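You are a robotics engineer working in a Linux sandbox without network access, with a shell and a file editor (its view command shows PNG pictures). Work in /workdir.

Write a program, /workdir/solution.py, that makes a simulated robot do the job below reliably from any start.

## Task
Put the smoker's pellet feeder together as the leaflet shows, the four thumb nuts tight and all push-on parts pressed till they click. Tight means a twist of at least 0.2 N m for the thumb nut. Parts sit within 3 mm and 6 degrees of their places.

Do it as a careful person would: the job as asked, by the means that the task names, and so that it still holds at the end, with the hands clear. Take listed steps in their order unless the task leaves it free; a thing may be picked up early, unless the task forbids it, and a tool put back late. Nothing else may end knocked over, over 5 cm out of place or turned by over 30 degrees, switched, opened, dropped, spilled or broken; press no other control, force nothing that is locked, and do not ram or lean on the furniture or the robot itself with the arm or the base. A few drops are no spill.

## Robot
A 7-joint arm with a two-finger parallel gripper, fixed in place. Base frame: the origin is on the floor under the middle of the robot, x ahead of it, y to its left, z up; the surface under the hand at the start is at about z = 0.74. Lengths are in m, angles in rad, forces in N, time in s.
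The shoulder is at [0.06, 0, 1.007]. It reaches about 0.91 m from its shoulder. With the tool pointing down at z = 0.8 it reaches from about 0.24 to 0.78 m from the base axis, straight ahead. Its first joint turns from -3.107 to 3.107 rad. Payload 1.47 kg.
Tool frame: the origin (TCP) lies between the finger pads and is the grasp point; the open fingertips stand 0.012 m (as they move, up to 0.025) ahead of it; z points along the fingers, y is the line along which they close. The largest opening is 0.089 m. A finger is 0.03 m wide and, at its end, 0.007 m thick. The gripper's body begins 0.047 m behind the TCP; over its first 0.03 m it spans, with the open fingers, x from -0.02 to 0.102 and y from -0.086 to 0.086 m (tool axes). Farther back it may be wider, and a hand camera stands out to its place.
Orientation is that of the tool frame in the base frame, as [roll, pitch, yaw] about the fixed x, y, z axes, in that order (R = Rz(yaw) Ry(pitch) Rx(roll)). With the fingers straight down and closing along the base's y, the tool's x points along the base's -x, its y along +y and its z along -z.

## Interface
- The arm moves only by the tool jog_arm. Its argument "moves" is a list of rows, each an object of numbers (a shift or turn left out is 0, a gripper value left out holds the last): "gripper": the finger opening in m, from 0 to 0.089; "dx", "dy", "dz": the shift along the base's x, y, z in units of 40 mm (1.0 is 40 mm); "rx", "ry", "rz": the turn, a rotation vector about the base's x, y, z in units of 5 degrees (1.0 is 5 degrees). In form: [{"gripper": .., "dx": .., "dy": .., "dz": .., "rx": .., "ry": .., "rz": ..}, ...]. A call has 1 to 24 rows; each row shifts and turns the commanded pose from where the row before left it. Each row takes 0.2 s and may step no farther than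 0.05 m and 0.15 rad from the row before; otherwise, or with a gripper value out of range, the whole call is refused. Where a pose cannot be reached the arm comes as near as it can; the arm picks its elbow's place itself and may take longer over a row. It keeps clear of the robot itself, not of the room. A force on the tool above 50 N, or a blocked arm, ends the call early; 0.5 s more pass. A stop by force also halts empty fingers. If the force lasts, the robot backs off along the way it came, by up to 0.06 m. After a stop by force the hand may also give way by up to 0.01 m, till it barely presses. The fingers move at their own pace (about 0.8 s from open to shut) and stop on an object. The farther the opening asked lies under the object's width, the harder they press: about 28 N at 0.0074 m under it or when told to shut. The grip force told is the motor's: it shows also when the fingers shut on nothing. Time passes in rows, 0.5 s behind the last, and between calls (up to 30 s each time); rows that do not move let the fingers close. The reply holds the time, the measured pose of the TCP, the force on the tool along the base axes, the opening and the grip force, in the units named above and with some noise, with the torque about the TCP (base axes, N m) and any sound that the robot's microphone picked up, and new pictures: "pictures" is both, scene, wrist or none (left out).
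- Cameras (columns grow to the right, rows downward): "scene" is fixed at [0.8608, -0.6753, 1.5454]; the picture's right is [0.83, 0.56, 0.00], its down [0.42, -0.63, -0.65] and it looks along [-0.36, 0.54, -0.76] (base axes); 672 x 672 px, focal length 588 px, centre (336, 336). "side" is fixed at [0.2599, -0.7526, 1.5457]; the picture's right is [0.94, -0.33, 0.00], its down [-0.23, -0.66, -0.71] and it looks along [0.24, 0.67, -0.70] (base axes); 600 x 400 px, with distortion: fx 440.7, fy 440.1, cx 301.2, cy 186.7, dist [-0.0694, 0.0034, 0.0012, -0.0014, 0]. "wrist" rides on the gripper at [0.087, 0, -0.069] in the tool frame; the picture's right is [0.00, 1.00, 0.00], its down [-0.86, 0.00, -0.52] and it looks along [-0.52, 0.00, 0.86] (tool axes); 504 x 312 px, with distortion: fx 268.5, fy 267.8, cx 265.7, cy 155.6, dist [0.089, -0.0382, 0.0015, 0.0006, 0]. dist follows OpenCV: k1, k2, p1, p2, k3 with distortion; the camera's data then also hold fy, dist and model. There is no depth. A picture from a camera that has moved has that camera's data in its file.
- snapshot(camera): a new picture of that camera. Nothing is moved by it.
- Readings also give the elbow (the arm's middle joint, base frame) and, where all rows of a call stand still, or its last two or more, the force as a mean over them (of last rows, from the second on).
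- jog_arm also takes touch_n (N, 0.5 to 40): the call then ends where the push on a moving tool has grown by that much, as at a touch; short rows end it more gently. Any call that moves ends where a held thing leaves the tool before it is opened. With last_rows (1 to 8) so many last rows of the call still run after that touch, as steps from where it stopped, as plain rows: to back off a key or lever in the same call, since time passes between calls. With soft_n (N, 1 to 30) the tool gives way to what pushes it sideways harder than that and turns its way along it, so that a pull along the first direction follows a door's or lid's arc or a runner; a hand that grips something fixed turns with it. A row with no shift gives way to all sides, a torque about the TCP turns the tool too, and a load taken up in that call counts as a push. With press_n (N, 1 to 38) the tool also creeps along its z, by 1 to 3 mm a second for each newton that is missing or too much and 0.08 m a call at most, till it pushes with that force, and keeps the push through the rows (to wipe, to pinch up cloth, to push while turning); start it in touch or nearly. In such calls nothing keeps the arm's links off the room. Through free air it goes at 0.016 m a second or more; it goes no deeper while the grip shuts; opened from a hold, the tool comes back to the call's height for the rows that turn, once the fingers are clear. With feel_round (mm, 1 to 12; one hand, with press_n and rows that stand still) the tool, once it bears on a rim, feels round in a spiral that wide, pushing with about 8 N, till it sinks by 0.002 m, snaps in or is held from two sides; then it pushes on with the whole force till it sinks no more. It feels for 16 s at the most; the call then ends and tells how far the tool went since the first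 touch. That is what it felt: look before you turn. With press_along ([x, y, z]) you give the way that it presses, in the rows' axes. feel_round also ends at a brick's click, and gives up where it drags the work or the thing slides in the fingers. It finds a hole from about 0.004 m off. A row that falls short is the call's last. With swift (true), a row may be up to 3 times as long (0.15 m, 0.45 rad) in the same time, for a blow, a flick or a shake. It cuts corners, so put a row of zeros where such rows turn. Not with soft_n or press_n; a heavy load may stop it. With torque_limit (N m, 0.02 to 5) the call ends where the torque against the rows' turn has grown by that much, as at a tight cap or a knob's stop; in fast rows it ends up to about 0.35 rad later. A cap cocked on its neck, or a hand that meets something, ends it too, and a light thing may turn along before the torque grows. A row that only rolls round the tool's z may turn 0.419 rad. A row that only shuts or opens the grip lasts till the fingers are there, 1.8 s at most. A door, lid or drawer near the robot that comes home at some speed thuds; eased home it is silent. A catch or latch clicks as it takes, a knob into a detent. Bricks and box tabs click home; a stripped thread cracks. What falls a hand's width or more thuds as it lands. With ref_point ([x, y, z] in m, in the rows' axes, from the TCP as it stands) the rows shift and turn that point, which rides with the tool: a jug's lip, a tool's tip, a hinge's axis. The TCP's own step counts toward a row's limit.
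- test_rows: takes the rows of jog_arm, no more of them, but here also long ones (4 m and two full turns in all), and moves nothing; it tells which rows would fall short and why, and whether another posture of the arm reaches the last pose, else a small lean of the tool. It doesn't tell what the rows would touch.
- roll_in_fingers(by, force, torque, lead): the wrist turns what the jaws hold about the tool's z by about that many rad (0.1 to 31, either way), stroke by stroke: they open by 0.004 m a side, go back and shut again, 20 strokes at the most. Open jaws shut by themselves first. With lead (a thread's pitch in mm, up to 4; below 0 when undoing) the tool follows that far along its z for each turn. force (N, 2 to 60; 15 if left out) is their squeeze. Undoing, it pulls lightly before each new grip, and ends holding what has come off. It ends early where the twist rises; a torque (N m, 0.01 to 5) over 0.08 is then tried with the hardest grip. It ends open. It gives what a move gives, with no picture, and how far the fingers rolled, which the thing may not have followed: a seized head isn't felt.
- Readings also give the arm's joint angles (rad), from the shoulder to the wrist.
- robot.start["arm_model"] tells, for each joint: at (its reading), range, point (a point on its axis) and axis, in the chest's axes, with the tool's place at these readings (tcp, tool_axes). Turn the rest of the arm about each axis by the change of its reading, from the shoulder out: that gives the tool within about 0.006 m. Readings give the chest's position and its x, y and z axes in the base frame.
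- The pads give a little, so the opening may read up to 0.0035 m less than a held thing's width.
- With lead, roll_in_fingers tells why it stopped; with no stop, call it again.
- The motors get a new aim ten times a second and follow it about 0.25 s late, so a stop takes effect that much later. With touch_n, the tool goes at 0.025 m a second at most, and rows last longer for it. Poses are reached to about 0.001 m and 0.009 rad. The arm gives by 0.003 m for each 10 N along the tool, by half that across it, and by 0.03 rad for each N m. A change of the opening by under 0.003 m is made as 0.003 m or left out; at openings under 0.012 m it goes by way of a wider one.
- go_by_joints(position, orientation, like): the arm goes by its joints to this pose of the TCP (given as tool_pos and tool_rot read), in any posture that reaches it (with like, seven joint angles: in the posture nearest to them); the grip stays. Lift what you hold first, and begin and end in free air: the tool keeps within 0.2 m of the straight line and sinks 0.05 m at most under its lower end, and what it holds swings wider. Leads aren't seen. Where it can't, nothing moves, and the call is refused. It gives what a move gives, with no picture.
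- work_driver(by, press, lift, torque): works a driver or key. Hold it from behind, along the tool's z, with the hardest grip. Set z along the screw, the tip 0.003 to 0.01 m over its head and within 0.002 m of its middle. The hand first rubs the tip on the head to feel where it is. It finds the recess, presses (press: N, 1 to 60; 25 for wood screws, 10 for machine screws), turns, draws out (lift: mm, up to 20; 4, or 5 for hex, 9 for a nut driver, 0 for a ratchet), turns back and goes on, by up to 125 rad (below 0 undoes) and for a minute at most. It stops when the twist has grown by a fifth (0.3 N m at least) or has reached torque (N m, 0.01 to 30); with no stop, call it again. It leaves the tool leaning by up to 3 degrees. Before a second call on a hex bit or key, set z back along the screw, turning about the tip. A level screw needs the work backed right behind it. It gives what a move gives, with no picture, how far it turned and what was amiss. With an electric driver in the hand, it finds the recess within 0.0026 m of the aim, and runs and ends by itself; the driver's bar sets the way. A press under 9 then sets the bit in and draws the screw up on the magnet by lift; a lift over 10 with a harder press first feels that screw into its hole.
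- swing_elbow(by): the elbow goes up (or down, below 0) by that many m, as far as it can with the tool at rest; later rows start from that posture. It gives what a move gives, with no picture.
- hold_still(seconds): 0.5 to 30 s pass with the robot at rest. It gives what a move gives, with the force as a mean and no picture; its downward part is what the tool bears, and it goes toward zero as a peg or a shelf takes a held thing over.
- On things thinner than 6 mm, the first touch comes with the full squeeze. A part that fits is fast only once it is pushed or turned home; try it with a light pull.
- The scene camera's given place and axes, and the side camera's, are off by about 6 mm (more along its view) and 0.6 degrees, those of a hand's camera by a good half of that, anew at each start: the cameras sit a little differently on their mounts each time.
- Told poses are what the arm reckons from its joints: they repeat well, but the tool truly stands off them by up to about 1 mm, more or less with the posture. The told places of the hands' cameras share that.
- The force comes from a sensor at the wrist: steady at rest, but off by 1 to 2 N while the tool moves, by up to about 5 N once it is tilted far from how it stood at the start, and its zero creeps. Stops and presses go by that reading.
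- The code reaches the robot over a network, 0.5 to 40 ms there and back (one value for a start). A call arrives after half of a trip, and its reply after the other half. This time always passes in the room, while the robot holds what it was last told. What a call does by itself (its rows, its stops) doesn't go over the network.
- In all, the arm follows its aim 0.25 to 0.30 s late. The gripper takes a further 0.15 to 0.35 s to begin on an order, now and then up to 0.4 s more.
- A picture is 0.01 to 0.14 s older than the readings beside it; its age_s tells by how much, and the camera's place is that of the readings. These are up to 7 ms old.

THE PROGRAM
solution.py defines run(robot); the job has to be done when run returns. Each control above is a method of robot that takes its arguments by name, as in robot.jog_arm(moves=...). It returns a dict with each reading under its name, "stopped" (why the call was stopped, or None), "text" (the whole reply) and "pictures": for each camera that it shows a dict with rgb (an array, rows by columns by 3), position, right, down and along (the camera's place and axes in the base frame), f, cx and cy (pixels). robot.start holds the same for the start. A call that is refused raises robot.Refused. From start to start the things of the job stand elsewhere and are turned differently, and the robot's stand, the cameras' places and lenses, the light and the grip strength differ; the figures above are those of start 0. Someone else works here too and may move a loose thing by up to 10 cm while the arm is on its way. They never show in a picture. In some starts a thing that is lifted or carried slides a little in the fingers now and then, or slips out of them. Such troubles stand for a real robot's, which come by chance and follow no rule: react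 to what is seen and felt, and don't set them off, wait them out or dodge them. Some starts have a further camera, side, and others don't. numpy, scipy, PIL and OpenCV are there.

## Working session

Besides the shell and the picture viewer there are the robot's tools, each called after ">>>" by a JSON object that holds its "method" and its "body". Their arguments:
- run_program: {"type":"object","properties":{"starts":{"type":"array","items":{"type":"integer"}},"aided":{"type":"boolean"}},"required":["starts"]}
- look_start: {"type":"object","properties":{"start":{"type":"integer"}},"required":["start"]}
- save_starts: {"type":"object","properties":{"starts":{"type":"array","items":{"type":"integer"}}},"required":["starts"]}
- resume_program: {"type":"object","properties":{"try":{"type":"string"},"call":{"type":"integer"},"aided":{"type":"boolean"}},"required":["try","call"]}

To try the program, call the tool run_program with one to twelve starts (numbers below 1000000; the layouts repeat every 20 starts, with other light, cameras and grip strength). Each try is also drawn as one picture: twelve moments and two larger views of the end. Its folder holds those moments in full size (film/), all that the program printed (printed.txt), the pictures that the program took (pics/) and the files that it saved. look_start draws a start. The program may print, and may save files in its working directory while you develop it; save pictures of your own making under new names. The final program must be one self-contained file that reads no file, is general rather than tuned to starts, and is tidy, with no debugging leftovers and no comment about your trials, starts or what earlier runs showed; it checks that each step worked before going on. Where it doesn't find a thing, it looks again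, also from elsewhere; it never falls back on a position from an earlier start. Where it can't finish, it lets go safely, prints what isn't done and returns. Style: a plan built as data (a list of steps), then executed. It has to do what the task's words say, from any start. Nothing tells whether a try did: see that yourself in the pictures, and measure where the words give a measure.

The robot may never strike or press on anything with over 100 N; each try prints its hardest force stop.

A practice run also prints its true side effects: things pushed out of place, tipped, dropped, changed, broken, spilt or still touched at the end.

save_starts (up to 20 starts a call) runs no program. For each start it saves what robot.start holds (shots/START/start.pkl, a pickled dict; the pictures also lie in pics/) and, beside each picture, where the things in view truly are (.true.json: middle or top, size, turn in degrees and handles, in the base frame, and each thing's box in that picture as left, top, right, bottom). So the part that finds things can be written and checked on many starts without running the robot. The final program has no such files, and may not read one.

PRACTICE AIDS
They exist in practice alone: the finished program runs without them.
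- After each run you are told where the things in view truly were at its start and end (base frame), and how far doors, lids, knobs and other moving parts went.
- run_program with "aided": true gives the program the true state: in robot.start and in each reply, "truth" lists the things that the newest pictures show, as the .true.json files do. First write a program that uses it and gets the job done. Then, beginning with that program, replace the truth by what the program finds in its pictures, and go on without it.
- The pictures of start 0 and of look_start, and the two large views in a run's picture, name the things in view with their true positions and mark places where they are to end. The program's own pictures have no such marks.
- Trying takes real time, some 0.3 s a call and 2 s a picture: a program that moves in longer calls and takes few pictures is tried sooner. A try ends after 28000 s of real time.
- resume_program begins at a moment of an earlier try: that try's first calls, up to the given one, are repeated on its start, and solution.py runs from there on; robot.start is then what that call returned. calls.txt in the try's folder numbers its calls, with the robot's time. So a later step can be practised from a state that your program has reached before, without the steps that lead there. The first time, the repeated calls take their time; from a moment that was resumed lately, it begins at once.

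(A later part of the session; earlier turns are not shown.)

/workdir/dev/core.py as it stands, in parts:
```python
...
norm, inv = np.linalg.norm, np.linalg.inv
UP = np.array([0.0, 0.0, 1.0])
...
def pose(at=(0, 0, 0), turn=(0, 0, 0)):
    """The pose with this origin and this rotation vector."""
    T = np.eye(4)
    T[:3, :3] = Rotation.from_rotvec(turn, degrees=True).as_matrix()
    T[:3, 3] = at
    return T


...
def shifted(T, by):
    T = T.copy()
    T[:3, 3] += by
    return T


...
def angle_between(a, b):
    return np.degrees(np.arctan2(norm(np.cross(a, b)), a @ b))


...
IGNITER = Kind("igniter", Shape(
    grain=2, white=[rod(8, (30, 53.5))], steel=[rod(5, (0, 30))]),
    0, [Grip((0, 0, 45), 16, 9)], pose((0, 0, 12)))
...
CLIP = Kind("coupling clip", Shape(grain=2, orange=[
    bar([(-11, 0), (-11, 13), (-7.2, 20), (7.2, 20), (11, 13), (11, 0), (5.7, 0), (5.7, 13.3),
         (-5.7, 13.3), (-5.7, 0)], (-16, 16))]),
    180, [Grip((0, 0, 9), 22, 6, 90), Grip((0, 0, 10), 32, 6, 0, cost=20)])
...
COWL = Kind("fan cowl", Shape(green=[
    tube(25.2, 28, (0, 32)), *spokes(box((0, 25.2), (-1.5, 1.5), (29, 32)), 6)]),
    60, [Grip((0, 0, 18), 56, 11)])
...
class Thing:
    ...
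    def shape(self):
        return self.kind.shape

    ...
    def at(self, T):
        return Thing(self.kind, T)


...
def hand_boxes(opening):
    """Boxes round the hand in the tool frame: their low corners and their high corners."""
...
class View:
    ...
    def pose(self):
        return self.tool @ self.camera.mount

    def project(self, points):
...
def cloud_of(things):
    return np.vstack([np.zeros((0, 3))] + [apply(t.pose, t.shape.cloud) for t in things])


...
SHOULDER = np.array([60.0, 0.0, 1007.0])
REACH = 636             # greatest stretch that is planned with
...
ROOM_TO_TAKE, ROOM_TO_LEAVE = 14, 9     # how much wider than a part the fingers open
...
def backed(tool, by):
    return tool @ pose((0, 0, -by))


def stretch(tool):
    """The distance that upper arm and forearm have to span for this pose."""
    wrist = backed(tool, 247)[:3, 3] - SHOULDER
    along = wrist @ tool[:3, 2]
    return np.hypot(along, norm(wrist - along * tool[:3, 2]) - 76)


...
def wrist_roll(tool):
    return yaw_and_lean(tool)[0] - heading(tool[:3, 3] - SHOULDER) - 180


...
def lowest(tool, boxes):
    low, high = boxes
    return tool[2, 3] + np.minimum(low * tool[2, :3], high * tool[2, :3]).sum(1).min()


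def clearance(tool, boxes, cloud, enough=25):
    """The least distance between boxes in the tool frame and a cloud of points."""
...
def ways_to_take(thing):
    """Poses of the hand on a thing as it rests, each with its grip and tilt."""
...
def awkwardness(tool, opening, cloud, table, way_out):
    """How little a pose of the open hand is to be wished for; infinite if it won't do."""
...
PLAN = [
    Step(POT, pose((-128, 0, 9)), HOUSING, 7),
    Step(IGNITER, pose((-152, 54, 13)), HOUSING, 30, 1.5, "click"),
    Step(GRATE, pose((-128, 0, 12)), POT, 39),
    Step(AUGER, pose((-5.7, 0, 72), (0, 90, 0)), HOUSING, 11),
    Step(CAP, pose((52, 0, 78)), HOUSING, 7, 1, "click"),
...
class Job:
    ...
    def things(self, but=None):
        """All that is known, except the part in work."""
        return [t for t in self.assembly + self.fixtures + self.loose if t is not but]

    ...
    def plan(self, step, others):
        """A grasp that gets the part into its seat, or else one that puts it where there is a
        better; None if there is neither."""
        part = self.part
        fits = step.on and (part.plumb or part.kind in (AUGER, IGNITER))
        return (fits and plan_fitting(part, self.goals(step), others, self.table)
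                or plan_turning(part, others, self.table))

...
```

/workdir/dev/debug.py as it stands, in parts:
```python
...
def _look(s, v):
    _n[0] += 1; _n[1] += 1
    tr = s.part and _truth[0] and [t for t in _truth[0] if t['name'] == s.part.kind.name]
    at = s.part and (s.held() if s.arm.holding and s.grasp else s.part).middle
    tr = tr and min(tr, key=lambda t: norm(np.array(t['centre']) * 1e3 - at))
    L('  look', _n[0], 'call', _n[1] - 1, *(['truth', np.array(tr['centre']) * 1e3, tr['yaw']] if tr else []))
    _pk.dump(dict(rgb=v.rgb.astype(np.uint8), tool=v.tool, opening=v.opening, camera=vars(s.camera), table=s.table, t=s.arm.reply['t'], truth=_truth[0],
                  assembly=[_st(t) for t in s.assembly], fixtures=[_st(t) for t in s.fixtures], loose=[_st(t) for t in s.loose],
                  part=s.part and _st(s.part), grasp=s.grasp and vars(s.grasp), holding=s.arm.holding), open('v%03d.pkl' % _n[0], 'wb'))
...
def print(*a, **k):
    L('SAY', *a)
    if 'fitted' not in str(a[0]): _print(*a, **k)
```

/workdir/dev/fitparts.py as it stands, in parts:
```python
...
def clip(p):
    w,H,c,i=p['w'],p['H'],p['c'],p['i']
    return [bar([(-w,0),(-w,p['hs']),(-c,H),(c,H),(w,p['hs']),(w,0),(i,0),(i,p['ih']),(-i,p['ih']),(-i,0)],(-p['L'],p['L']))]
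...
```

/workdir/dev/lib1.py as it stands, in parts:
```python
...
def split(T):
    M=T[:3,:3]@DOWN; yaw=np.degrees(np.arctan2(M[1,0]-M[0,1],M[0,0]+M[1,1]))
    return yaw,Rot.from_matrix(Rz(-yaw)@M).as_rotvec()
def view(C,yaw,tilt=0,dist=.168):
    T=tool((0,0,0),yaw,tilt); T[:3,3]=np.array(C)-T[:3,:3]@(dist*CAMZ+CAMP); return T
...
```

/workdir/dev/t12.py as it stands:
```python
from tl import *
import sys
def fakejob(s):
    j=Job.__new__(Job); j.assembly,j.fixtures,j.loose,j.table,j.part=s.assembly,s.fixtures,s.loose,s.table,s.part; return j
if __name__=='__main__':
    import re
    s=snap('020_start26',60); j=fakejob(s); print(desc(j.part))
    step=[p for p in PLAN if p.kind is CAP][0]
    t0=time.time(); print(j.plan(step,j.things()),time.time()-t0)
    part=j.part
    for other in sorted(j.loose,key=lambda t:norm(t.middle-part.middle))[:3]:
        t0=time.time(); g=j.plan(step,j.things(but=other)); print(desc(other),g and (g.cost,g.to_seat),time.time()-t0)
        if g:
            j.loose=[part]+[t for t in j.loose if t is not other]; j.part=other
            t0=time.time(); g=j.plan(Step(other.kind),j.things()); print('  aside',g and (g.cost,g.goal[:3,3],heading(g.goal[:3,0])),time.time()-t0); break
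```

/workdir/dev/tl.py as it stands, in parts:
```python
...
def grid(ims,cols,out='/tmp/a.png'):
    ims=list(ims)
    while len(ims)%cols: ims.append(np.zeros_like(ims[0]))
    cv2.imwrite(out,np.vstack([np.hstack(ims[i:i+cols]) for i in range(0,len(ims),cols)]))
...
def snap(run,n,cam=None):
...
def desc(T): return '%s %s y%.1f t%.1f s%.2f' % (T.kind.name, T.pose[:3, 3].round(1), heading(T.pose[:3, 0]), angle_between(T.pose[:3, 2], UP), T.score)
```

```bash
cd /workdir; dev/dr 022 | grep -v "drop OK  0" | cut -c1-150; grep -n -B9 -A4 -m2 "refused" runs/022_start44/log.txt | cut -c1-230
```

```text
40 cap L310 drop BAD 10  [ 735 -143 749] -850 |  [ 735.4 -143.4 740.3] y94.9 t0.0 s0.79
40 motor L1097      OK  1  |  [ 583.8 -170.9 765.3] y-89.8 t88.4 s0.70
41 clip L781 drop OK  1  [474 -94 750] 720 |  [474.5 -94.2 759.7] y-107.2 t180.0 s0.72
21-   #18 32.3 [ 459.7  187.9 1014.9] y205.0 l31.2 F [0.3, 0.6, -0.4] Mz -0.03 w88.9 g0 j-1.7,0.7,2.3  
22-  look 7 call 19
23-   #20 34.7 [ 501.1    1.3 1015.3] y180.1 l31.3 F [-0.5, -0.2, 0.1] Mz 0.02 w88.9 g0 j-2.1,0.8,2.2  
24-  look 8 call 21
25-   #22 37.1 [ 460.4 -185.3 1015.2] y154.8 l31.2 F [-0.2, 0.4, -0.2] Mz -0.03 w88.9 g0 j-2.4,0.9,2.2  
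26-  look 9 call 23
27-   #24 39.5 [ 344.3 -337.2 1015.3] y130.0 l31.2 F [-0.3, 0.3, 0.3] Mz -0.02 w88.9 g0 j-2.7,1.0,2.1  
28-   unwind
29-   #25 40.9 [ 344.5 -336.8 1100.1] y130.0 l31.2 F [-0.3, -0.2, -0.3] Mz 0.01 w88.9 g0 j-2.7,1.0,2.3  
30:TROUBLE a move was refused: it found no way there; nothing moved
31-   #26 42.7 [ 345.7 -336.7 1015.7] y129.9 l31.2 F [-0.3, 0.6, -0.2] Mz -0.03 w88.9 g0 j-2.7,1.0,2.2  
32-  look 10 call 27
33-   unwind
34-   #28 74.0 [ 345.7 -336.5 1099.8] y129.9 l31.1 F [-0.1, -0.1, -0.2] Mz -0.01 w88.9 g0 j-2.7,1.0,2.3  
--
1031-   #635 1233.2 [ 663.1 -394.4  780.5] y181.6 l9.4 F [-0.7, -0.6, 0.6] Mz 0.04 w54.3 g28 j-1.1,1.3,1.0  
1032-  look 195 call 636 truth [ 662. -394.  764.] -104.0
1033- took fan cowl [ 656.6 -394.5  749.6] y76.1 t20.0 s0.75 hold [-11.48  -0.15  29.44]
1034- PUT DOWN [ 353.94 -228.75  742.09] 4.081039194462257
1035-   feel [ 0.  0. 30.] 13
1036-   #637 1235.5 [ 662.9 -394.5  811. ] y181.6 l9.5 F [-0.7, 0.1, 0.1] Mz 0.03 w54.3 g28 j-1.1,1.2,1.0  
1037-   #638 1238.8 [ 350.  -229.5  869.9] y179.8 l25.4 F [-0.9, 0.3, 0.2] Mz 0.02 w54.3 g27 j-2.8,0.9,1.8  
1038-   unwind
1039-   #639 1241.0 [ 350.1 -229.1 1100.8] y179.8 l25.4 F [-1.0, 0.2, -0.1] Mz 0.02 w54.3 g28 j-2.8,1.0,2.4  
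1040:TROUBLE a move was refused: it found no way there; nothing moved
1041-   #640 1243.7 [ 351.4 -229.2  868.9] y180.3 l25.4 F [-0.6, 0.2, 0.2] Mz 0.02 w54.3 g28 j-2.8,0.9,1.8  
1042-  look 196 call 641 truth [ 355. -229.  853.] -106.0
1043-   feel [ -0.    -0.   -70.93] 5
1044-   #642 1248.5 [ 351.4 -229.7  798.4] y180.3 l25.4 F [-0.7, 0.3, 0.2] Mz 0.01 w54.3 g28 j-2.5,0.8,1.4  Traceback (most recent call last):
  File "/workdir/dev/dr", line 23, in <module>
    f=re.sub(r'  +',' ',s[k][1].split(name)[1]) if k else '-'
                        ~~~~~~~~~~~~~~~~~~~^^^
IndexError: list index out of range
```

```bash
cd /workdir; sed -i 's/DROP| SEARCH|/DROP| IDENT| SEARCH|/; s/\[:90\]/[:120]/' dev/dr; dev/dr 022_start40 cap | head -60; dev/dr 022_start50 throat
```

```text
== 022_start40 bearing cap
 L319  approach [717.5 -140.8 740.3] y77.0 t0.0 s0.75 cost 9.0 True 
 L328  took [717.4 -141.4 740. ] y76.3 t0.0 s0.75 v67  [717 -140 749] -1030
 L331 DROP at row 2 
 L333 ! dropped on purpose v67  [717 -140 749] -1030
 L349  IDENT [735.8 -143.1 740.3] y95.1 t0.0 s0.76 => [735.4 -143.4 740.3] y94.9 t0.0 s0.79 foot 740 cpu 9 
 L350  SEARCH -> [735.4 -143.4 740.3] y94.9 t0.0 s0.79 v73  [735 -143 749] -850
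 L357  approach [734.9 -143.6 740.3] y95.0 t0.0 s0.79 cost 9.4 True 
 L366  took [734.9 -144. 739.9] y95.0 t0.0 s0.79 v76  [735 -143 749] -850
 L400 ! it didn't click v78  [571 -52 841] -900
 L405  unwind 
 L417  unwind 
 L422  IDENT [570.6 -51.5 819.3] y90.2 t0.0 s0.86 => [570.5 -51.9 817.1] y90.3 t0.0 s0.84 foot 817 cpu 13 
 L423  SEARCH -> [570.5 -51.9 817.1] y90.3 t0.0 s0.84 v84  [571 -51 827] -900
 L432  approach [570.8 -51.3 817.1] y89.9 t0.0 s0.84 cost 11.8 True 
 L440  took [570.8 -51.5 818.1] y89.6 t0.0 s0.84 v87  [571 -51 827] -900
 L457 ! it didn't click v87  [571 -51 827] -900
 L490  IDENT [570.4 -52.1 818.3] y89.9 t0.0 s0.86 => [570.8 -52. 818.3] y90.0 t0.0 s0.84 foot 818 cpu 13 
 L491  SEARCH -> [570.8 -52. 818.3] y90.0 t0.0 s0.84 v101  [571 -52 827] -900
 L500  approach [570.8 -52.1 818.3] y90.2 t0.0 s0.84 cost 11.5 True 
 L509  took [570.3 -52. 817.8] y90.0 t0.0 s0.84 v104  [570 -52 827] -900
 L526 ! it didn't click v104  [570 -52 827] -900
 L542  IDENT [570.7 -52.2 818.3] y89.9 t0.0 s0.86 => [570.6 -52.3 818.3] y90.0 t0.0 s0.85 foot 818 cpu 14 
 L543  SEARCH -> [570.6 -52.3 818.3] y90.0 t0.0 s0.85 v110  [571 -52 827] -900
 L552  approach [570.9 -52.1 818.3] y90.2 t0.0 s0.85 cost 11.4 True 
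 L560  took [570.8 -52.4 818. ] y89.6 t0.0 s0.85 v113  [571 -52 827] -900
 L577 ! it didn't click v113  [571 -52 827] -900
 L591  IDENT [570.7 -52.2 818.3] y89.6 t0.0 s0.85 => [570.9 -52.3 818.3] y90.1 t0.0 s0.85 foot 818 cpu 14 
 L592  SEARCH -> [570.9 -52.3 818.3] y90.1 t0.0 s0.85 v119  [571 -52 827] -900
 L601  approach [570.7 -52.6 818.3] y89.8 t0.0 s0.85 cost 11.5 True 
 L609  took [570.9 -52.3 818.1] y90.0 t0.0 s0.85 v122  [571 -52 827] -900
 L627 ! it didn't click v122  [571 -52 827] -900
 L641  IDENT [570.5 -52.7 818.3] y90.2 t0.0 s0.87 => [570.9 -52.9 818.3] y90.1 t0.0 s0.85 foot 818 cpu 10 
 L642  SEARCH -> [570.9 -52.9 818.3] y90.1 t0.0 s0.85 v128  [571 -52 827] -900
 L650  approach [571. -52.9 818.3] y90.5 t0.0 s0.85 cost 11.5 True 
 L660  took [571. -52.7 818.1] y90.1 t0.0 s0.85 v131  [571 -52 827] -900
 L677 ! it didn't click v131  [571 -52 827] -900
 L709  IDENT [570.4 -52.5 818.3] y90.1 t0.0 s0.86 => [570.7 -52.9 818.3] y90.1 t0.0 s0.86 foot 818 cpu 14 
 L710  SEARCH -> [570.7 -52.9 818.3] y90.1 t0.0 s0.86 v145  [571 -52 827] -900
 L719  approach [570.8 -53.1 818.3] y90.4 t0.0 s0.86 cost 11.5 True 
 L730  took [571. -53.1 818.2] y89.8 t0.0 s0.86 v148  [571 -52 827] -900
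 L749 ! it didn't click v148  [571 -52 827] -900
 L764  IDENT [570.8 -52.8 818.3] y90.3 t0.0 s0.87 => [570.9 -53. 818.3] y90.5 t0.0 s0.84 foot 818 cpu 15 
 L772  IDENT [551.9 54.2 815.3] y180.0 t90.0 s0.66 => [549.6 56.2 825.7] y-6.1 t84.6 s0.51 foot 817 cpu 14 
 L781  IDENT [585.4 102.7 760.3] y-179.6 t90.0 s0.60 => [579.5 66.7 791.2] y90.3 t119.0 s0.42 foot 765 cpu 14 
 L782  SEARCH -> [570.9 -53. 818.3] y90.5 t0.0 s0.84 v160  [571 -52 827] -900
 L790  approach [570.8 -53. 818.3] y90.5 t0.0 s0.84 cost 11.5 True 
 L799  took [570.9 -52.7 817.6] y90.3 t0.0 s0.84 v163  [571 -52 827] -900
 L816 ! it didn't click v163  [571 -52 827] -900
 L830  IDENT [570.9 -52.2 818.3] y90.6 t0.0 s0.86 => [570.8 -52.5 818.3] y90.9 t0.0 s0.85 foot 818 cpu 10 
 L838  IDENT [552.9 15. 820. ] y0.1 t90.0 s0.61 => [561.2 23.8 820.3] y0.3 t0.0 s0.50 foot 820 cpu 14 
 L846  IDENT [587. 89.4 758.4] y179.8 t180.0 s0.60 => [569.4 47.2 765.3] y0.3 t90.0 s0.62 foot 756 cpu 12 
 L847  SEARCH -> [570.8 -52.5 818.3] y90.9 t0.0 s0.85 v175  [571 -52 827] -890
 L856  approach [570.7 -52.5 818.3] y90.7 t0.0 s0.85 cost 11.5 True 
 L864  took [570.9 -52.5 818.1] y90.2 t0.0 s0.85 v178  [571 -52 827] -890
 L882 ! it didn't click v178  [571 -52 827] -890
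 L883 ! GAVE UP it didn't click v178  [571 -52 827] -890
== 022_start50 feed throat
 L1502  approach [640.5 400.1 740.4] y-0.9 t0.0 s0.73 cost 6.9 True 
 L1510  took [641. 400.2 741.2] y-5.1 t0.0 s0.73 v295  [641 400 766] -1120
 L1513 DROP at row 11 
 L1515 ! dropped on purpose v295  [641 400 766] -1120
 L1530  IDENT [570.6 126.4 740.4] y0.3 t0.0 s0.69 => [570.9 126.7 740.4] y4.1 t0.0 s0.65 foot 740 cpu 28 
 L1539  IDENT [589.9 13.1 755.8] y-97.2 t70.8 s0.50 => [591.1 25.8 765.1] y-116.9 t70.7 s0.71 foot 750 cpu 25 
 L1540  SEARCH -> [591.1 25.8 765.1] y-116.9 t70.7 s0.71 v304  [613 13 773] 690
 L1541 ! the hand can't get at it v304  [613 13 773] 690
 L1542  MAKE ROOM 
 L1556  IDENT [570.3 126.8 740.4] y-5.0 t0.0 s0.70 => [570.8 126.7 740.4] y-4.2 t0.0 s0.65 foot 740 cpu 32 
 L1557  SEARCH -> [570.8 126.7 740.4] y-4.2 t0.0 s0.65 v310  [613 13 773] 690
 L1564  approach [570.5 129.6 740.4] y-4.2 t0.0 s0.65 cost 10.2 True 
 L1572  took [570.5 129. 739.6] y-7.1 t0.0 s0.65 v313  [613 13 773] 690
 L1602 ! it isn't seen to sit in its seat v316  [615 17 772] 680
 L1625  unwind 
 L1636  IDENT [593.1 28.2 765. ] y-112.4 t70.8 s0.72 => [593.4 28.6 765. ] y-113.0 t70.8 s0.72 foot 750 cpu 22 
 L1637  SEARCH -> [593.4 28.6 765. ] y-113.0 t70.8 s0.72 v330  [615 17 772] 680
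 L1638 ! the hand can't get at it v330  [615 17 772] 680
 L1639  MAKE ROOM 
 L1656  IDENT [576.1 -3.5 845.9] y3.1 t0.0 s0.58 => [575.5 -5.3 834.2] y-8.3 t1.6 s0.58 foot 834 cpu 27 
 L1666  IDENT [585.2 16.8 755.8] y-137.0 t70.8 s0.48 => [607. 20.7 803.3] y57.4 t155.9 s0.46 foot 744 cpu 28 
 L1674  IDENT [570.4 115.6 740.4] y-5.7 t0.0 s0.51 => [565. 142.3 806.8] y-90.1 t70.8 s0.35 foot 791 cpu 27 
 L1675  SEARCH -> [575.5 -5.3 834.2] y-8.3 t1.6 s0.58 v342  [615 17 772] 680
 L1682  approach [576.6 -5.1 834.2] y-8.2 t1.6 s0.58 cost 3.5 True 
 L1691  took [577.2 -5.3 835.4] y-4.4 t1.6 s0.58 v345  [615 17 772] 680
 L1713  confirmed [570. -14.3 835.4] y-15.0 t0.0 s0.58 
```

```bash
cd /workdir; sed -i "s/s\[k\]\[1\].split(name)\[1\])/s[k][1].split(name)[-1])/" dev/dr; dev/dr 022 | grep -v "drop OK  0" | cut -c1-150; dev/dr 022 | grep " cap "; W=210 dev/lg 022_start40 366 400
```

```text
40 cap L310 drop BAD 10  [ 735 -143 749] -850 |  [ 735.4 -143.4 740.3] y94.9 t0.0 s0.79
40 motor L1097      OK  1  |  [ 583.8 -170.9 765.3] y-89.8 t88.4 s0.70
41 clip L781 drop OK  1  [474 -94 750] 720 |  [474.5 -94.2 759.7] y-107.2 t180.0 s0.72
41 fan L822      BAD 2  |  SEARCH -> coupling clip [474.3 -94. 759.7] y-107.5 t180.0 s0.74
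43 clip L666 drop BAD 10  [ 523 -106 764] -690 |  [ 531.4 -102.9 768.9] y111.1 t118.5 s0.72
43 cowl L1180 drop BAD 10  [ 853 -239 756] -1070 |  [ 852.8 -238.9 740.5] y12.8 t0.0 s0.80
44 igniter L145 drop OK  1  [ 587 -353 760] -1380 |  [ 604.8 -372.7 759.8] y-137.7 t90.0 s0.79
44 cowl L978 drop OK  1  [ 662 -394 764] -1040 |  [ 656.7 -394.3 748.6] y76.0 t19.1 s0.75
45 igniter L142 drop BAD 10  [661 43 748] -110 |  [666.8 69.9 747.5] y-11.3 t90.0 s0.72
45 cap L566 drop OK  1  [ 762 -182 749] 1710 |  [ 759.6 -190.5 748.8] y67.9 t90.0 s0.80
46 nut L395 drop OK  1  [ 495 -305 751] 40 |  [ 509.8 -315. 746.6] y-134.6 t77.7 s0.78
46 nut L649 drop OK  1  [534 58 836] -320 |  [ 554.6 -439.7 751.9] y-10.9 t0.0 s0.78
47 grate L179      OK  1  |  [470.1 255.9 738.9] y14.6 t0.0 s0.69
47 cover L429      OK  1  |  [697.2 249.6 738.9] y-79.4 t0.0 s0.78
47 cowl L1047      OK  1  |  [ 668.5 -327.7 738.9] y12.0 t0.0 s0.79
48 igniter L97 drop BAD 10  [656 -35 748] 120 |  [660.5 -61.3 747.7] y-168.5 t90.0 s0.69
48 cover L549 drop BAD 10  [653 166 785] -390 |  [644.5 155.2 769.6] y140.9 t36.5 s0.53
49 pot L64      OK  1  |  [435.3 203.1 740.5] y5.5 t0.0 s0.74
49 grate L175 drop OK  2  [533 180 761] 640 |  [514.9 197.4 767.5] y-41.5 t112.3 s0.57
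50 cap L320 drop BAD 9  [ 786 -156 749] 700 |  [ 785.5 -156.7 758.5] y-20.8 t180.0 s0.82
50 cowl L1267 drop OK  2  [ 671 -159 760] -940 |  [ 668.3 -158.4 744.9] y25.8 t9.5 s0.77
50 throat L1493 drop OK  3  [613 13 773] 690 |  [591.1 25.8 765.1] y-116.9 t70.7 s0.71
50 guard L1715      OK  1  |  [570.7 -13.1 845.9] y30.3 t0.2 s0.81
40 cap L310 drop BAD 10  [ 735 -143 749] -850 |  [ 735.4 -143.4 740.3] y94.9 t0.0 s0.79
43 cap L220 drop OK  0  [747 -52 749] -840 |  [746.6 -52.8 740.5] y95.9 t0.0 s0.81
45 cap L566 drop OK  1  [ 762 -182 749] 1710 |  [ 759.6 -190.5 748.8] y67.9 t90.0 s0.80
46 cap L228 drop OK  0  [609 -76 758] -760 |  [608.7 -76.2 749.1] y104.2 t0.0 s0.87
47 cap L349 drop OK  0  [ 722 -143 749] -1200 |  [ 721.5 -143.9 738.9] y60.3 t0.0 s0.80
50 cap L320 drop BAD 9  [ 786 -156 749] 700 |  [ 785.5 -156.7 758.5] y-20.8 t180.0 s0.82
 took bearing cap [734.9 -144. 739.9] y95.0 t0.0 s0.79 hold [0.14 0.06 27.39]
 feel [0. 0. 30.] 13
 #228 476.5 [734.9 -143.6 797.5] y274.7 l0.1 F [0.0,-0.4,-0.7] Mz -0.01 w39.9 g28 j-0.6,1.2,0.9 
 #229 479.3 [571. -53. 908.2] y269.9 l0.5 F [0.1,-0.5,-0.7] Mz -0.01 w39.9 g28 j-1.2,0.7,1.4 
 look 77 call 230 truth [571. -52. 890.] -90.0
 seat [569.98 -52.4 818.3 ] housing [569.93 -0.4 740.3 ] -89.94
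 #231 481.8 [570.8 -52.8 859.6] y269.9 l0.5 F [0.2,-0.4,-0.6] Mz -0.01 w39.9 g28 j-1.2,0.7,1.3 
 look 78 call 232 truth [571. -52. 841.] -90.0
 seat [569.85 -52.37 818.3 ] housing [569.78 -0.37 740.3 ] -89.92
 #233 484.1 [571.1 -52.8 856.6] y269.9 l0.5 F [0.2,-0.5,-0.6] Mz -0.01 w39.9 g28 j-1.2,0.7,1.3 
 #234 485.2 [570.4 -51.7 856.6] y269.9 l0.5 F [0.3,-0.4,-0.7] Mz -0.01 w39.9 g28 j-1.2,0.7,1.3 
 #235 486.4 [570. -53.3 856.7] y269.9 l0.5 F [0.1,-0.2,-0.7] Mz -0.01 w39.9 g28 j-1.2,0.7,1.3 
 #236 487.5 [570.4 -51.8 857.7] y269.9 l0.5 F [0.1,-0.3,-0.6] Mz -0.01 w39.9 g27 j-1.2,0.7,1.3 
 gap 12.0 off [0.38 0.71]
 feel [-0.36 0.04 -16.11] 3
 #237 490.2 [570.3 -52.4 844.9] y269.9 l0.5 F [0.0,-0.7,0.1] Mz -0.01 w39.9 g28 j-1.2,0.7,1.2 S10 touch was asked; the commanded pose now lies on the row's line,as 
 gap -0.8 off [0.28 0.11]
 feel [-2.6 0.27 -18.4 ] 22
 #238 492.8 [570.6 -52.4 844.8] y269.8 l0.2 F [-0.4,-1.1,0.5] Mz -0.01 w39.9 g29 j-1.2,0.7,1.2 S10 touch was asked; the commanded pose now lies on the row's line,as 
 open 49
 #239 494.1 [570.6 -52.4 844.8] y269.8 l0.2 F [0.0,-0.5,-0.5] Mz -0.01 w49.2 g0 j-1.2,0.7,1.2 
 #240 495.9 [569.8 -52.1 889.5] y269.8 l0.2 F [0.1,-0.2,-0.5] Mz 0.0 w49.2 g0 j-1.2,0.6,1.3 
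 #241 496.6 [568.9 -52.8 886.1] y269.8 l0.4 F [0.1,-0.3,-0.3] Mz -0.01 w49.2 g0 j-1.2,0.6,1.3 
 open 0
 #242 498.2 [568.9 -52.7 886.2] y269.8 l0.4 F [0.2,-0.3,-0.4] Mz -0.01 w0.0 g23 j-1.2,0.6,1.3 
 #243 499.6 [568.8 -52.1 866.2] y269.8 l0.4 F [0.2,-0.3,-0.5] Mz -0.01 w0.0 g23 j-1.2,0.7,1.3 
 #244 500.7 [570.1 -52.3 866.2] y269.8 l0.4 F [0.0,-0.4,-0.4] Mz 0.0 w0.0 g24 j-1.2,0.7,1.3 
 feel [-0. -0. -12.] 3
 #245 502.4 [570. -52.7 859.9] y269.8 l0.4 F [-0.1,-0.3,-0.1] Mz -0.01 w0.0 g23 j-1.2,0.7,1.2 S6 touch was asked; the commanded pose now lies on the row's line,as 
 feel [-3.31 0.34 -22.6 ] 28
 #246 505.3 [570.1 -52.9 859.9] y269.8 l0.3 F [-0.5,-1.0,0.9] Mz -0.02 w0.0 g23 j-1.2,0.7,1.2 S12 touch was asked; the commanded pose now lies on the row's line,as 
 feel [-4.62 0.48 -30.3 ] 39
 #247 509.0 [569.8 -52.4 859.8] y269.8 l0.0 F [-1.7,-0.1,3.5] Mz -0.01 w0.0 g21 j-1.2,0.7,1.2 S16 touch was asked; the commanded pose now lies on the row's line,as 
 #248 510.6 [570.2 -52.8 899.6] y269.8 l0.5 F [0.2,-0.4,-0.6] Mz -0.01 w0.0 g23 j-1.2,0.6,1.3 
TROUBLE it didn't click
```

```bash
cd /workdir; grep -n "heard\|^STEP" runs/022_start40/log.txt | sed 's/ y[0-9.]* l.*{/ {/' | cut -c1-120 | head -20; for s in 41 42 43 44 45 46 47 48 49 50 51; do awk '/^STEP/{on=($0~/cap/)} on&&(/ gap/||/heard/){sub(/ y[0-9.]* l.*\{/," {"); printf "%s |", $0} END{print ""}' runs/022_start$s/log.txt | sed 's/  */ /g; s/off \[[^]]*\]//g' | cut -c1-260; done; ls runs/022_start40 | grep -v pkl; ls runs/022_start40/pics | head -5
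```

```text
54:STEP fire pot cpu 118 t 76.6
77:   #46 131.4 [571.3 127.3 923.4] {'heard': 'thud'}
185:STEP igniter cpu 156 t 272.9
217:   #138 307.3 [625.3 151.5 814.2] {'heard': 'snap'}
225:STEP burn grate cpu 159 t 310.3
270:STEP auger cpu 164 t 350.5
310:STEP bearing cap cpu 185 t 394.6
332:   #203 420.4 [642.9 -97.7 906.7] {'heard': 'thud'}
886:STEP trough cover cpu 570 t 1428.7
930:STEP thumb nut cpu 578 t 1470.2
973:STEP thumb nut cpu 581 t 1507.7
994:   #670 1526.7 [ 557.7 -148.2  933.3] {'heard': 'thud'}
1097:STEP gear motor cpu 625 t 1675.0
1222:STEP thumb nut cpu 760 t 1919.9
1274:STEP thumb nut cpu 763 t 1968.6
1297:   #864 1993.3 [ 557.1 -212.3  927.8] {'heard': 'thud'}
1399:STEP coupling clip cpu 808 t 2131.8
1436:   #955 2169.2 [570.  -81.1 832. ] {'heard': 'snap'}
1444:STEP cooling fan cpu 812 t 2172.2
1466:   #972 2192.7 [ 654.8 -212.6  923.3] {'heard': 'thud'}
 gap 10.3  | gap 0.6  | #153 303.3 [570.2 -52.8 845.2] {'heard': 'snap'} |
 gap 10.9  | gap 0.9  | #236 489.9 [570.1 -52.1 843.2] {'heard': 'snap'} |
 #138 288.1 [658.7 -50.2 908.4] {'heard': 'thud'} | gap 10.3  | gap 1.0  | #173 363.7 [570. -51.9 846. ] {'heard': 'snap'} |
 gap 11.1  | gap 6.9  | gap 6.9  | gap 7.0  | gap 1.0  | #312 658.0 [570. -52.1 844.6] {'heard': 'snap'} |
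 gap 11.1  | gap 1.1  | #524 1208.1 [570.7 -51.5 844.5] {'heard': 'snap'} |
 #145 296.6 [568.8 -51.8 906.8] {'heard': 'thud'} | gap 11.2  | gap 1.2  | #180 377.6 [569.6 -56.5 849.6] {'heard': 'snap'} |
 gap 10.4  | gap 0.7  | #263 565.7 [569.5 -53.4 843.7] {'heard': 'snap'} |
 gap 10.8  | gap 0.4  | #391 948.7 [570. -52.1 844.1] {'heard': 'snap'} |
 gap 11.3  | gap 0.9  | #340 802.5 [570.2 -51.7 845.3] {'heard': 'snap'} |
 #206 428.9 [621.4 -90. 906.8] {'heard': 'thud'} | gap 10.8  | gap -0.0  |
 gap 10.5  | gap 0.5  | #179 367.3 [570.1 -52.4 844.8] {'heard': 'snap'} |
calls.txt
film
film.png
log.txt
pics
printed.txt
solution.py
000_scene.json
000_scene.png
000_side.json
000_side.png
000_wrist.json
```

```bash
cd /workdir; cat > dev/t23.py <<'E'
from tl import *
import sys
ims=[]
for a in sys.argv[2:]:
    st,n=a.split(':'); s=snap(sys.argv[1]+'_start'+st,int(n)); t=s.held or s.part
    tr=[x for x in s.d['truth'] if x['name']==t.kind.name]
    if tr: print(a,{k:v for k,v in tr[0].items() if k not in('name',)}); t=t.at(shifted(t.pose,np.array(tr[0]['centre'])*1e3-t.middle)) if len(tr)==1 else t
    R=int(min(150,t.shape.radius*1.5*268/norm(t.middle-s.view.pose[:3,3])+4)); u=np.clip(s.view.project(t.middle),(R,R),(504-R,312-R)).astype(int)
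    im=cv2.resize(s.view.rgb[u[1]-R:u[1]+R,u[0]-R:u[0]+R,::-1].astype(np.uint8),(300,300),interpolation=cv2.INTER_CUBIC); cv2.putText(im,a,(4,14),0,0.5,(255,255,0),1); ims.append(im)
grid(ims,4)
E
dev/dr 022_start50 cap | head -22; dev/r t23.py 022 40:66 40:67 40:75 40:76 40:86 40:87 45:66 50:65
```

```text
== 022_start50 bearing cap
 L329  approach [727.2 -170.4 740.4] y98.1 t0.0 s0.72 cost 11.9 True 
 L337  took [727.3 -170.6 740.1] y96.7 t0.0 s0.72 v66  [727 -170 749] -820
 L340 DROP at row 3 
 L342 ! dropped on purpose v66  [727 -170 749] -820
 L357  IDENT [785.3 -156.3 758.5] y-20.7 t180.0 s0.76 => [785.5 -156.7 758.5] y-20.8 t180.0 s0.82 foot 740 cpu 8 
 L358  SEARCH -> [785.5 -156.7 758.5] y-20.8 t180.0 s0.82 v72  [786 -156 749] 700
 L365  approach [785.1 -156.3 758.5] y-20.7 t180.0 s0.82 cost 248.5 False 
 L373  took [786.4 -154.1 756.8] y-20.9 t179.4 s0.82 v75  [786 -157 749] 150
 L374  PUT DOWN [353.49 -282.57 757.99] 117.99999999999999 
 L402  IDENT [350.9 -283.2 740.4] y119.0 t0.0 s0.79 => [350.9 -283. 740.4] y119.1 t0.0 s0.79 foot 740 cpu 8 
 L403  SEARCH -> [350.9 -283. 740.4] y119.1 t0.0 s0.79 v82  [351 -283 749] 1190
 L410  approach [350.8 -283.3 740.4] y119.0 t0.0 s0.79 cost 8.7 True 
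 L418  took [351.5 -283.2 740.6] y118.5 t0.0 s0.79 v85  [351 -283 749] 1190
 L448 ! it didn't click v87  [570 -52 841] 900
 L463  IDENT [570.4 -51.8 818.4] y90.2 t0.0 s0.84 => [570.6 -51.9 818.4] y90.2 t0.0 s0.85 foot 818 cpu 15 
 L464  SEARCH -> [570.6 -51.9 818.4] y90.2 t0.0 s0.85 v93  [571 -52 827] 900
 L472  approach [570.6 -52.1 818.4] y90.1 t0.0 s0.85 cost 11.5 True 
 L480  took [570.8 -51.9 817.9] y90.1 t0.0 s0.85 v96  [571 -52 827] 900
 L497 ! it didn't click v96  [571 -52 827] 900
 L528  IDENT [570.2 -52. 819.4] y90.1 t0.0 s0.86 => [570.5 -52. 817.2] y90.0 t0.0 s0.85 foot 817 cpu 13 
 L529  SEARCH -> [570.5 -52. 817.2] y90.0 t0.0 s0.85 v110  [571 -52 827] 900
40:66 {'centre': [0.717, -0.14, 0.749], 'size': [0.018, 0.04, 0.018], 'yaw': -103.0, 'tilt': 0, 'foot_top_z': [0.74, 0.758]}
40:67 {'centre': [0.717, -0.14, 0.749], 'size': [0.018, 0.04, 0.018], 'yaw': -103.0, 'tilt': 0, 'foot_top_z': [0.74, 0.758]}
40:75 {'centre': [0.735, -0.143, 0.749], 'size': [0.018, 0.04, 0.018], 'yaw': -85.0, 'tilt': 180, 'foot_top_z': [0.74, 0.758]}
40:76 {'centre': [0.735, -0.143, 0.749], 'size': [0.018, 0.04, 0.018], 'yaw': -85.0, 'tilt': 180, 'foot_top_z': [0.74, 0.758]}
40:86 {'centre': [0.571, -0.051, 0.827], 'size': [0.018, 0.04, 0.018], 'yaw': -90.0, 'tilt': 180, 'foot_top_z': [0.818, 0.836]}
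40:87 {'centre': [0.571, -0.051, 0.827], 'size': [0.018, 0.04, 0.018], 'yaw': -90.0, 'tilt': 180, 'foot_top_z': [0.818, 0.836]}
45:66 {'centre': [0.661, 0.043, 0.748], 'size': [0.016, 0.016, 0.054], 'yaw': -11.0, 'tilt': 90, 'foot_top_z': [0.737, 0.759]}
50:65 {'centre': [0.727, -0.17, 0.749], 'size': [0.018, 0.04, 0.018], 'yaw': -82.0, 'tilt': 0, 'foot_top_z': [0.74, 0.758]}
```

View /tmp/a.png

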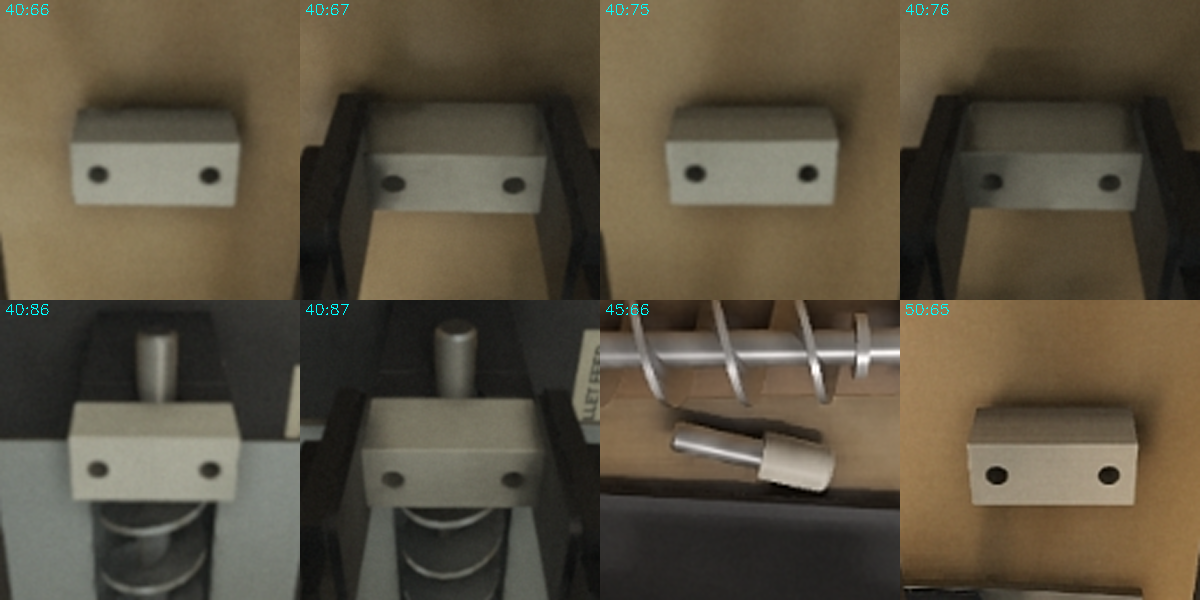

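```bash
cd /workdir; sed -i "s/\*(\['truth', np.array(tr\['centre'\]) \* 1e3, tr\['yaw'\]\]/*(['truth', np.array(tr['centre']) * 1e3, tr['yaw'], 't%d' % tr['tilt']]/" dev/debug.py; dev/dr 022_start41 fan | cut -c1-140; dev/dr 022_start48 cover | cut -c1-140 | head -24; grep -n "look" runs/022_start43/log.txt | awk -F: '$1>690&&$1<720 || $1>1200&&$1<1230' | cut -c1-80
```

```text
== 022_start41 cooling fan
 L832  approach [439.1 -128.4 739.7] y9.1 t0.0 s0.77 cost 5.1 False 
 L840  took [439.7 -129. 739.5] y9.1 t0.0 s0.77 v165  [440 -129 750] -510
 L841  PUT DOWN [363.73 -210. 739.66] 1.4557242869091942e-31 
 L868  IDENT coupling clip [474.4 -93.8 739.7] y72.8 t0.0 s0.69 => coupling clip [474.3 -94. 759.7] y-107.5 t180.0 s0.74 foot  
 L869  SEARCH -> coupling clip [474.3 -94. 759.7] y-107.5 t180.0 s0.74 v172  [474 -94 750] 720
 L876  approach coupling clip [474.2 -94. 759.7] y-107.0 t180.0 s0.74 cost 294.9 False 
 L884  took coupling clip [473.3 -96.2 759.7] y-107.3 t179.4 s0.74 v175  [474 -94 750] 730
 L885  PUT DOWN [359.62 159.35 757.65] 128.00000000000003 
 L910  unwind 
 L915  IDENT coupling clip [360.9 161.9 755.5] y120.2 t118.5 s0.75 => coupling clip [360.3 161.9 755.5] y120.5 t118.5 s0.71 fo 
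 L916  SEARCH -> coupling clip [360.3 161.9 755.5] y120.5 t118.5 s0.71 v182  [353 158 751] 1200
 L929  approach coupling clip [359.8 162. 755.5] y120.0 t118.5 s0.71 cost 260.4 False 
 L938  took coupling clip [363. 156.8 756.8] y119.8 t121.7 s0.71 v187  [352 158 751] 1200
 L939  PUT DOWN [373.03 167.09 755.53] 118.49563861824498 
 L968  IDENT coupling clip [369.5 172.7 755.5] y120.3 t118.5 s0.74 => coupling clip [368.9 172.6 755.5] y120.5 t118.5 s0.72 fo 
 L969  SEARCH -> coupling clip [368.9 172.6 755.5] y120.5 t118.5 s0.72 v194  [361 168 751] 1200
 L976  approach coupling clip [368.6 172.4 755.5] y119.8 t118.5 s0.72 cost 260.4 False 
 L984  took coupling clip [369.1 172.8 757.5] y119.9 t121.3 s0.72 v197  [361 168 751] 1200
 L985  PUT DOWN [373.03 167.09 755.53] 118.49563861824498 
 L1011  IDENT coupling clip [373.5 165.2 755.5] y120.3 t118.5 s0.73 => coupling clip [372.8 165.3 755.5] y121.1 t118.5 s0.72 fo 
 L1012  SEARCH -> coupling clip [372.8 165.3 755.5] y121.1 t118.5 s0.72 v204  [365 161 751] 1200
 L1019  approach coupling clip [372.5 165.3 755.5] y120.5 t118.5 s0.72 cost 260.4 False 
 L1030  took coupling clip [372. 166.6 756.6] y120.6 t121.0 s0.72 v207  [364 162 751] 1210
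 L1031  PUT DOWN [373.03 167.09 755.53] 118.49563861824498 
 L1058  IDENT coupling clip [374. 166. 755.5] y120.0 t118.5 s0.74 => coupling clip [373.5 165.6 755.5] y119.8 t118.5 s0.73 foot 
 L1059  SEARCH -> coupling clip [373.5 165.6 755.5] y119.8 t118.5 s0.73 v214  [365 161 751] 1200
 L1066  approach coupling clip [372.6 165.4 755.5] y120.2 t118.5 s0.73 cost 260.4 False 
 L1074  took coupling clip [371.5 168.5 756.8] y119.8 t121.3 s0.73 v217  [366 161 751] 1200
 L1075  PUT DOWN [373.03 167.09 755.53] 118.49563861824498 
 L1101  IDENT coupling clip [374.7 162.5 755.5] y120.5 t118.5 s0.72 => coupling clip [374.3 162.3 755.5] y120.3 t118.5 s0.72 fo 
 L1102  SEARCH -> coupling clip [374.3 162.3 755.5] y120.3 t118.5 s0.72 v224  [367 158 751] 1200
 L1109  approach coupling clip [374.1 162.6 755.5] y120.6 t118.5 s0.72 cost 260.4 False 
 L1118  took coupling clip [371. 169. 756.9] y120.6 t120.7 s0.72 v227  [366 159 751] 1210
 L1119  PUT DOWN [373.03 167.09 755.53] 118.49563861824498 
 L1146  IDENT coupling clip [376.1 161.7 755.5] y120.8 t118.5 s0.75 => coupling clip [375.5 161.3 755.5] y120.4 t118.5 s0.72 fo 
 L1147  SEARCH -> coupling clip [375.5 161.3 755.5] y120.4 t118.5 s0.72 v234  [368 157 751] 1200
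 L1154  approach coupling clip [375.2 161.4 755.5] y120.5 t118.5 s0.72 cost 260.4 False 
 L1162  took coupling clip [372.9 166.2 756.7] y121.0 t120.5 s0.72 v237  [368 157 751] 1210
 L1163  PUT DOWN [373.03 167.09 755.53] 118.49563861824498 
 L1191  IDENT coupling clip [375.9 162.2 755.5] y120.0 t118.5 s0.75 => coupling clip [375.3 161.9 755.5] y120.2 t118.5 s0.72 fo 
 L1192  SEARCH -> coupling clip [375.3 161.9 755.5] y120.2 t118.5 s0.72 v244  [368 158 751] 1200
 L1199  approach coupling clip [375.1 161.8 755.5] y120.3 t118.5 s0.72 cost 260.4 False 
 L1207  took coupling clip [383.1 148.8 758. ] y118.7 t120.8 s0.72 v247  [366 159 751] 1190
 L1208  PUT DOWN [373.03 167.09 755.53] 118.49563861824498 
 L1221 ! it can't be turned the right way up v248  [355 177 825] 1200
 L1222 ! GAVE UP it can't be turned the right way up v248  [355 177 825] 1200
== 022_start41 cooling fan
 L1234  approach [364.8 -210.4 739.7] y-36.8 t0.0 s0.77 cost 6.8 True 
 L1242  took [365.1 -209.8 739.8] y-36.5 t0.0 s0.77 v252  [365 -210 750] -970
 L1245 DROP at row 7 
 L1247 ! dropped on purpose v252  [365 -210 750] -970
 L1262  IDENT [513.7 -197.5 739.7] y14.0 t0.0 s0.75 => [513.3 -196.6 739.7] y13.8 t0.0 s0.81 foot 740 cpu 10 
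 L1263  SEARCH -> [513.3 -196.6 739.7] y13.8 t0.0 s0.81 v258  [513 -196 750] -1670
 L1271  approach [513.5 -196.3 739.7] y13.7 t0.0 s0.81 cost 12.3 True 
 L1280  took [513.8 -196.6 739.8] y14.0 t0.0 s0.81 v261  [514 -196 750] -1660
 L1305  confirmed [569.8 -127.9 860.2] y90.3 t0.0 s0.81 
== 022_start48 trough cover
 L558  approach [729.7 219. 739.9] y-89.1 t0.0 s0.82 cost 9.9 True 
 L566  took [729.7 219.5 740.5] y-88.8 t0.0 s0.82 v155  [730 219 759] -890
 L569 DROP at row 6 
 L571 ! dropped on purpose v155  [730 219 759] -890
 L585  unwind 
 L590  IDENT [650.7 169.3 775.1] y142.7 t171.1 s0.38 => [613.6 117.6 786. ] y140.9 t126.4 s0.51 foot 747 cpu 27 
 L618  IDENT [650.1 171.1 739.9] y-38.8 t0.0 s0.36 => [644.5 155.2 769.6] y140.9 t36.5 s0.53 foot 742 cpu 27 
 L619  SEARCH -> [644.5 155.2 769.6] y140.9 t36.5 s0.53 v174  [653 166 785] -390
 L626  approach [646.5 156.9 769.6] y141.1 t36.5 s0.53 cost 75.7 False 
 L631 ! the arm doesn't get there v176  [653 166 785] -390
 L633  unwind 
 L668  IDENT [649.6 172.7 739.9] y-39.8 t0.0 s0.35 => [644. 153.8 768. ] y141.6 t33.6 s0.45 foot 742 cpu 25 
 L676  IDENT [647.7 171. 775.1] y142.4 t171.1 s0.37 => [648.1 159.3 778.1] y-39.3 t149.4 s0.50 foot 736 cpu 23 
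 L697  unwind 
 L707  unwind 
 L718  IDENT [655.2 168.1 739.9] y142.3 t0.0 s0.38 => [644.2 154.2 768.5] y141.3 t33.4 s0.45 foot 742 cpu 19 
 L727  IDENT [655.2 168.1 739.9] y142.3 t0.0 s0.38 => [644.2 154. 768.6] y141.6 t33.5 s0.44 foot 742 cpu 19 
 L728 ! it isn't to be seen v214  [653 166 785] -390
 L751  unwind 
 L759  unwind 
 L766  IDENT [651.6 173.5 739.9] y-41.2 t0.0 s0.34 => [644.1 154.2 768.4] y141.2 t33.8 s0.45 foot 742 cpu 27 
 L774  IDENT [648.3 171.5 775.1] y142.3 t171.1 s0.37 => [647.3 156.8 773.5] y140.9 t36.1 s0.51 foot 746 cpu 27 
 L775  SEARCH -> [647.3 156.8 773.5] y140.9 t36.1 s0.51 v231  [653 166 785] -390
692:  look 133 call 414 truth [ 523. -106.  764.] -69.0
694:  look 134 call 416 truth [ 523. -106.  764.] -69.0
696:  look 135 call 418 truth [ 523. -106.  764.] -69.0
698:  look 136 call 420 truth [ 523. -106.  764.] -69.0
700:  look 137 call 422 truth [ 523. -106.  764.] -69.0
702:  look 138 call 424 truth [ 523. -106.  764.] -69.0
709:  look 139 call 427 truth [ 523. -106.  764.] -69.0
711:  look 140 call 429 truth [ 523. -106.  764.] -69.0
713:  look 141 call 431 truth [ 523. -106.  764.] -69.0
715:  look 142 call 433 truth [ 523. -106.  764.] -69.0
717:  look 143 call 435 truth [ 523. -106.  764.] -69.0
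719:  look 144 call 437 truth [ 523. -106.  764.] -69.0
1207:  look 312 call 846 truth [ 853. -239.  756.] -107.0
1209:  look 313 call 848 truth [ 853. -239.  756.] -107.0
1211:  look 314 call 850 truth [ 853. -239.  756.] -107.0
1213:  look 315 call 852 truth [ 853. -239.  756.] -107.0
1215:  look 316 call 854 truth [ 853. -239.  756.] -107.0
1217:  look 317 call 856 truth [ 853. -239.  756.] -107.0
1224:  look 318 call 859 truth [ 853. -239.  756.] -107.0
1226:  look 319 call 861 truth [ 853. -239.  756.] -107.0
1228:  look 320 call 863 truth [ 853. -239.  756.] -107.0
```

```bash
cd /workdir; cat > dev/t24.py <<'E'
from t12 import *
import core
for run,n,kind in (('022_start43',318,COWL),('022_start43',139,CLIP),('022_start41',195,CLIP),('022_start45',70,IGNITER),('022_start48',40,IGNITER)):
    s=snap(run,n); j=fakejob(s); p=j.part; print(run,desc(p)); cloud=cloud_of(j.things()); own=cloud_of([p]); c={}
    print('  near',[(t.kind.name,round(float(norm(cloud_of([t])-p.middle,axis=1).min()))) for t in j.things() if norm(cloud_of([t])-p.middle,axis=1).min()<110])
    for tool,grip,tilt in ways_to_take(p):
        op=grip.width+ROOM_TO_TAKE; boxes=hand_boxes(op); lean,roll=angle_between(tool[:3,2],-UP),abs(wrist_roll(tool)); far=max(stretch(tool),stretch(shifted(tool,30*UP)))
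        why='own' if clearance(tool,boxes,own)<0.5 else 'lean' if lean>56 else 'roll' if roll>170-lean else 'far' if far>REACH else 'near' if norm(backed(tool,247)[:3,3]-SHOULDER)<200 else 'table' if lowest(tool,boxes)<s.table+1 else 'room' if awkwardness(tool,op,cloud,s.table,-tool[:3,2])==np.inf else 'ok'
        c.setdefault(why,set()).add((grip.width,tilt))
    print('  ',{k:(sorted(v) if k in('ok','room') else len(v)) for k,v in c.items()})
    g=j.plan(next(x for x in PLAN if x.kind is kind),j.things()); print('  plan',g and (g.cost,g.to_seat))
E
dev/r t24.py; dev/r t23.py 022 43:314 43:137 48:170 48:171 48:172 48:38 50:303 50:301 >/dev/null
```

```text
022_start43 fan cowl [ 852.8 -238.9  740.5] y12.8 t0.0 s0.80
  near [('leaflet', 57)]
   {'far': 13, 'roll': 13, 'room': [(56, -55), (56, -45), (56, -35)]}
  plan None
022_start43 coupling clip [ 531.4 -102.9  768.9] y111.1 t118.5 s0.72
  near [('housing', 15), ('auger', 69), ('bearing cap', 76), ('trough cover', 81), ('gear motor', 11), ('thumb nut', 17), ('thumb nut', 95)]
   {'room': [(32, -55), (32, -45), (32, -35), (32, -25), (32, -17), (32, -10), (32, 0), (32, 10), (32, 17), (32, 25), (32, 35), (32, 45)], 'roll': 8, 'table': 1}
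  plan None
022_start41 coupling clip [368.9 172.6 755.5] y120.5 t118.5 s0.72
  near []
   {'ok': [(32, -35), (32, -25), (32, -17), (32, -10), (32, 0), (32, 10), (32, 17), (32, 25), (32, 35)], 'roll': 13, 'near': 2, 'table': 2}
  plan (np.float64(260.391906500341), False)
022_start45 igniter [666.6  69.7 747.5] y-11.0 t90.0 s0.72
  near [('housing', 19), ('fire pot', 97), ('cradle', 24), ('auger', 37)]
   {'room': [(16, -55), (16, -45), (16, -35), (16, -25), (16, -17), (16, -10), (16, 0), (16, 10), (16, 17), (16, 25), (16, 35)], 'table': 2}
  plan None
022_start48 igniter [660.7 -61.3 747.7] y-168.3 t90.0 s0.68
  near [('housing', 13), ('cradle', 7), ('auger', 33), ('bearing cap', 107)]
   {'room': [(16, -55), (16, -45), (16, -35), (16, -25), (16, -17), (16, -10), (16, 0), (16, 10), (16, 17), (16, 25), (16, 35)], 'table': 2}
  plan None
```

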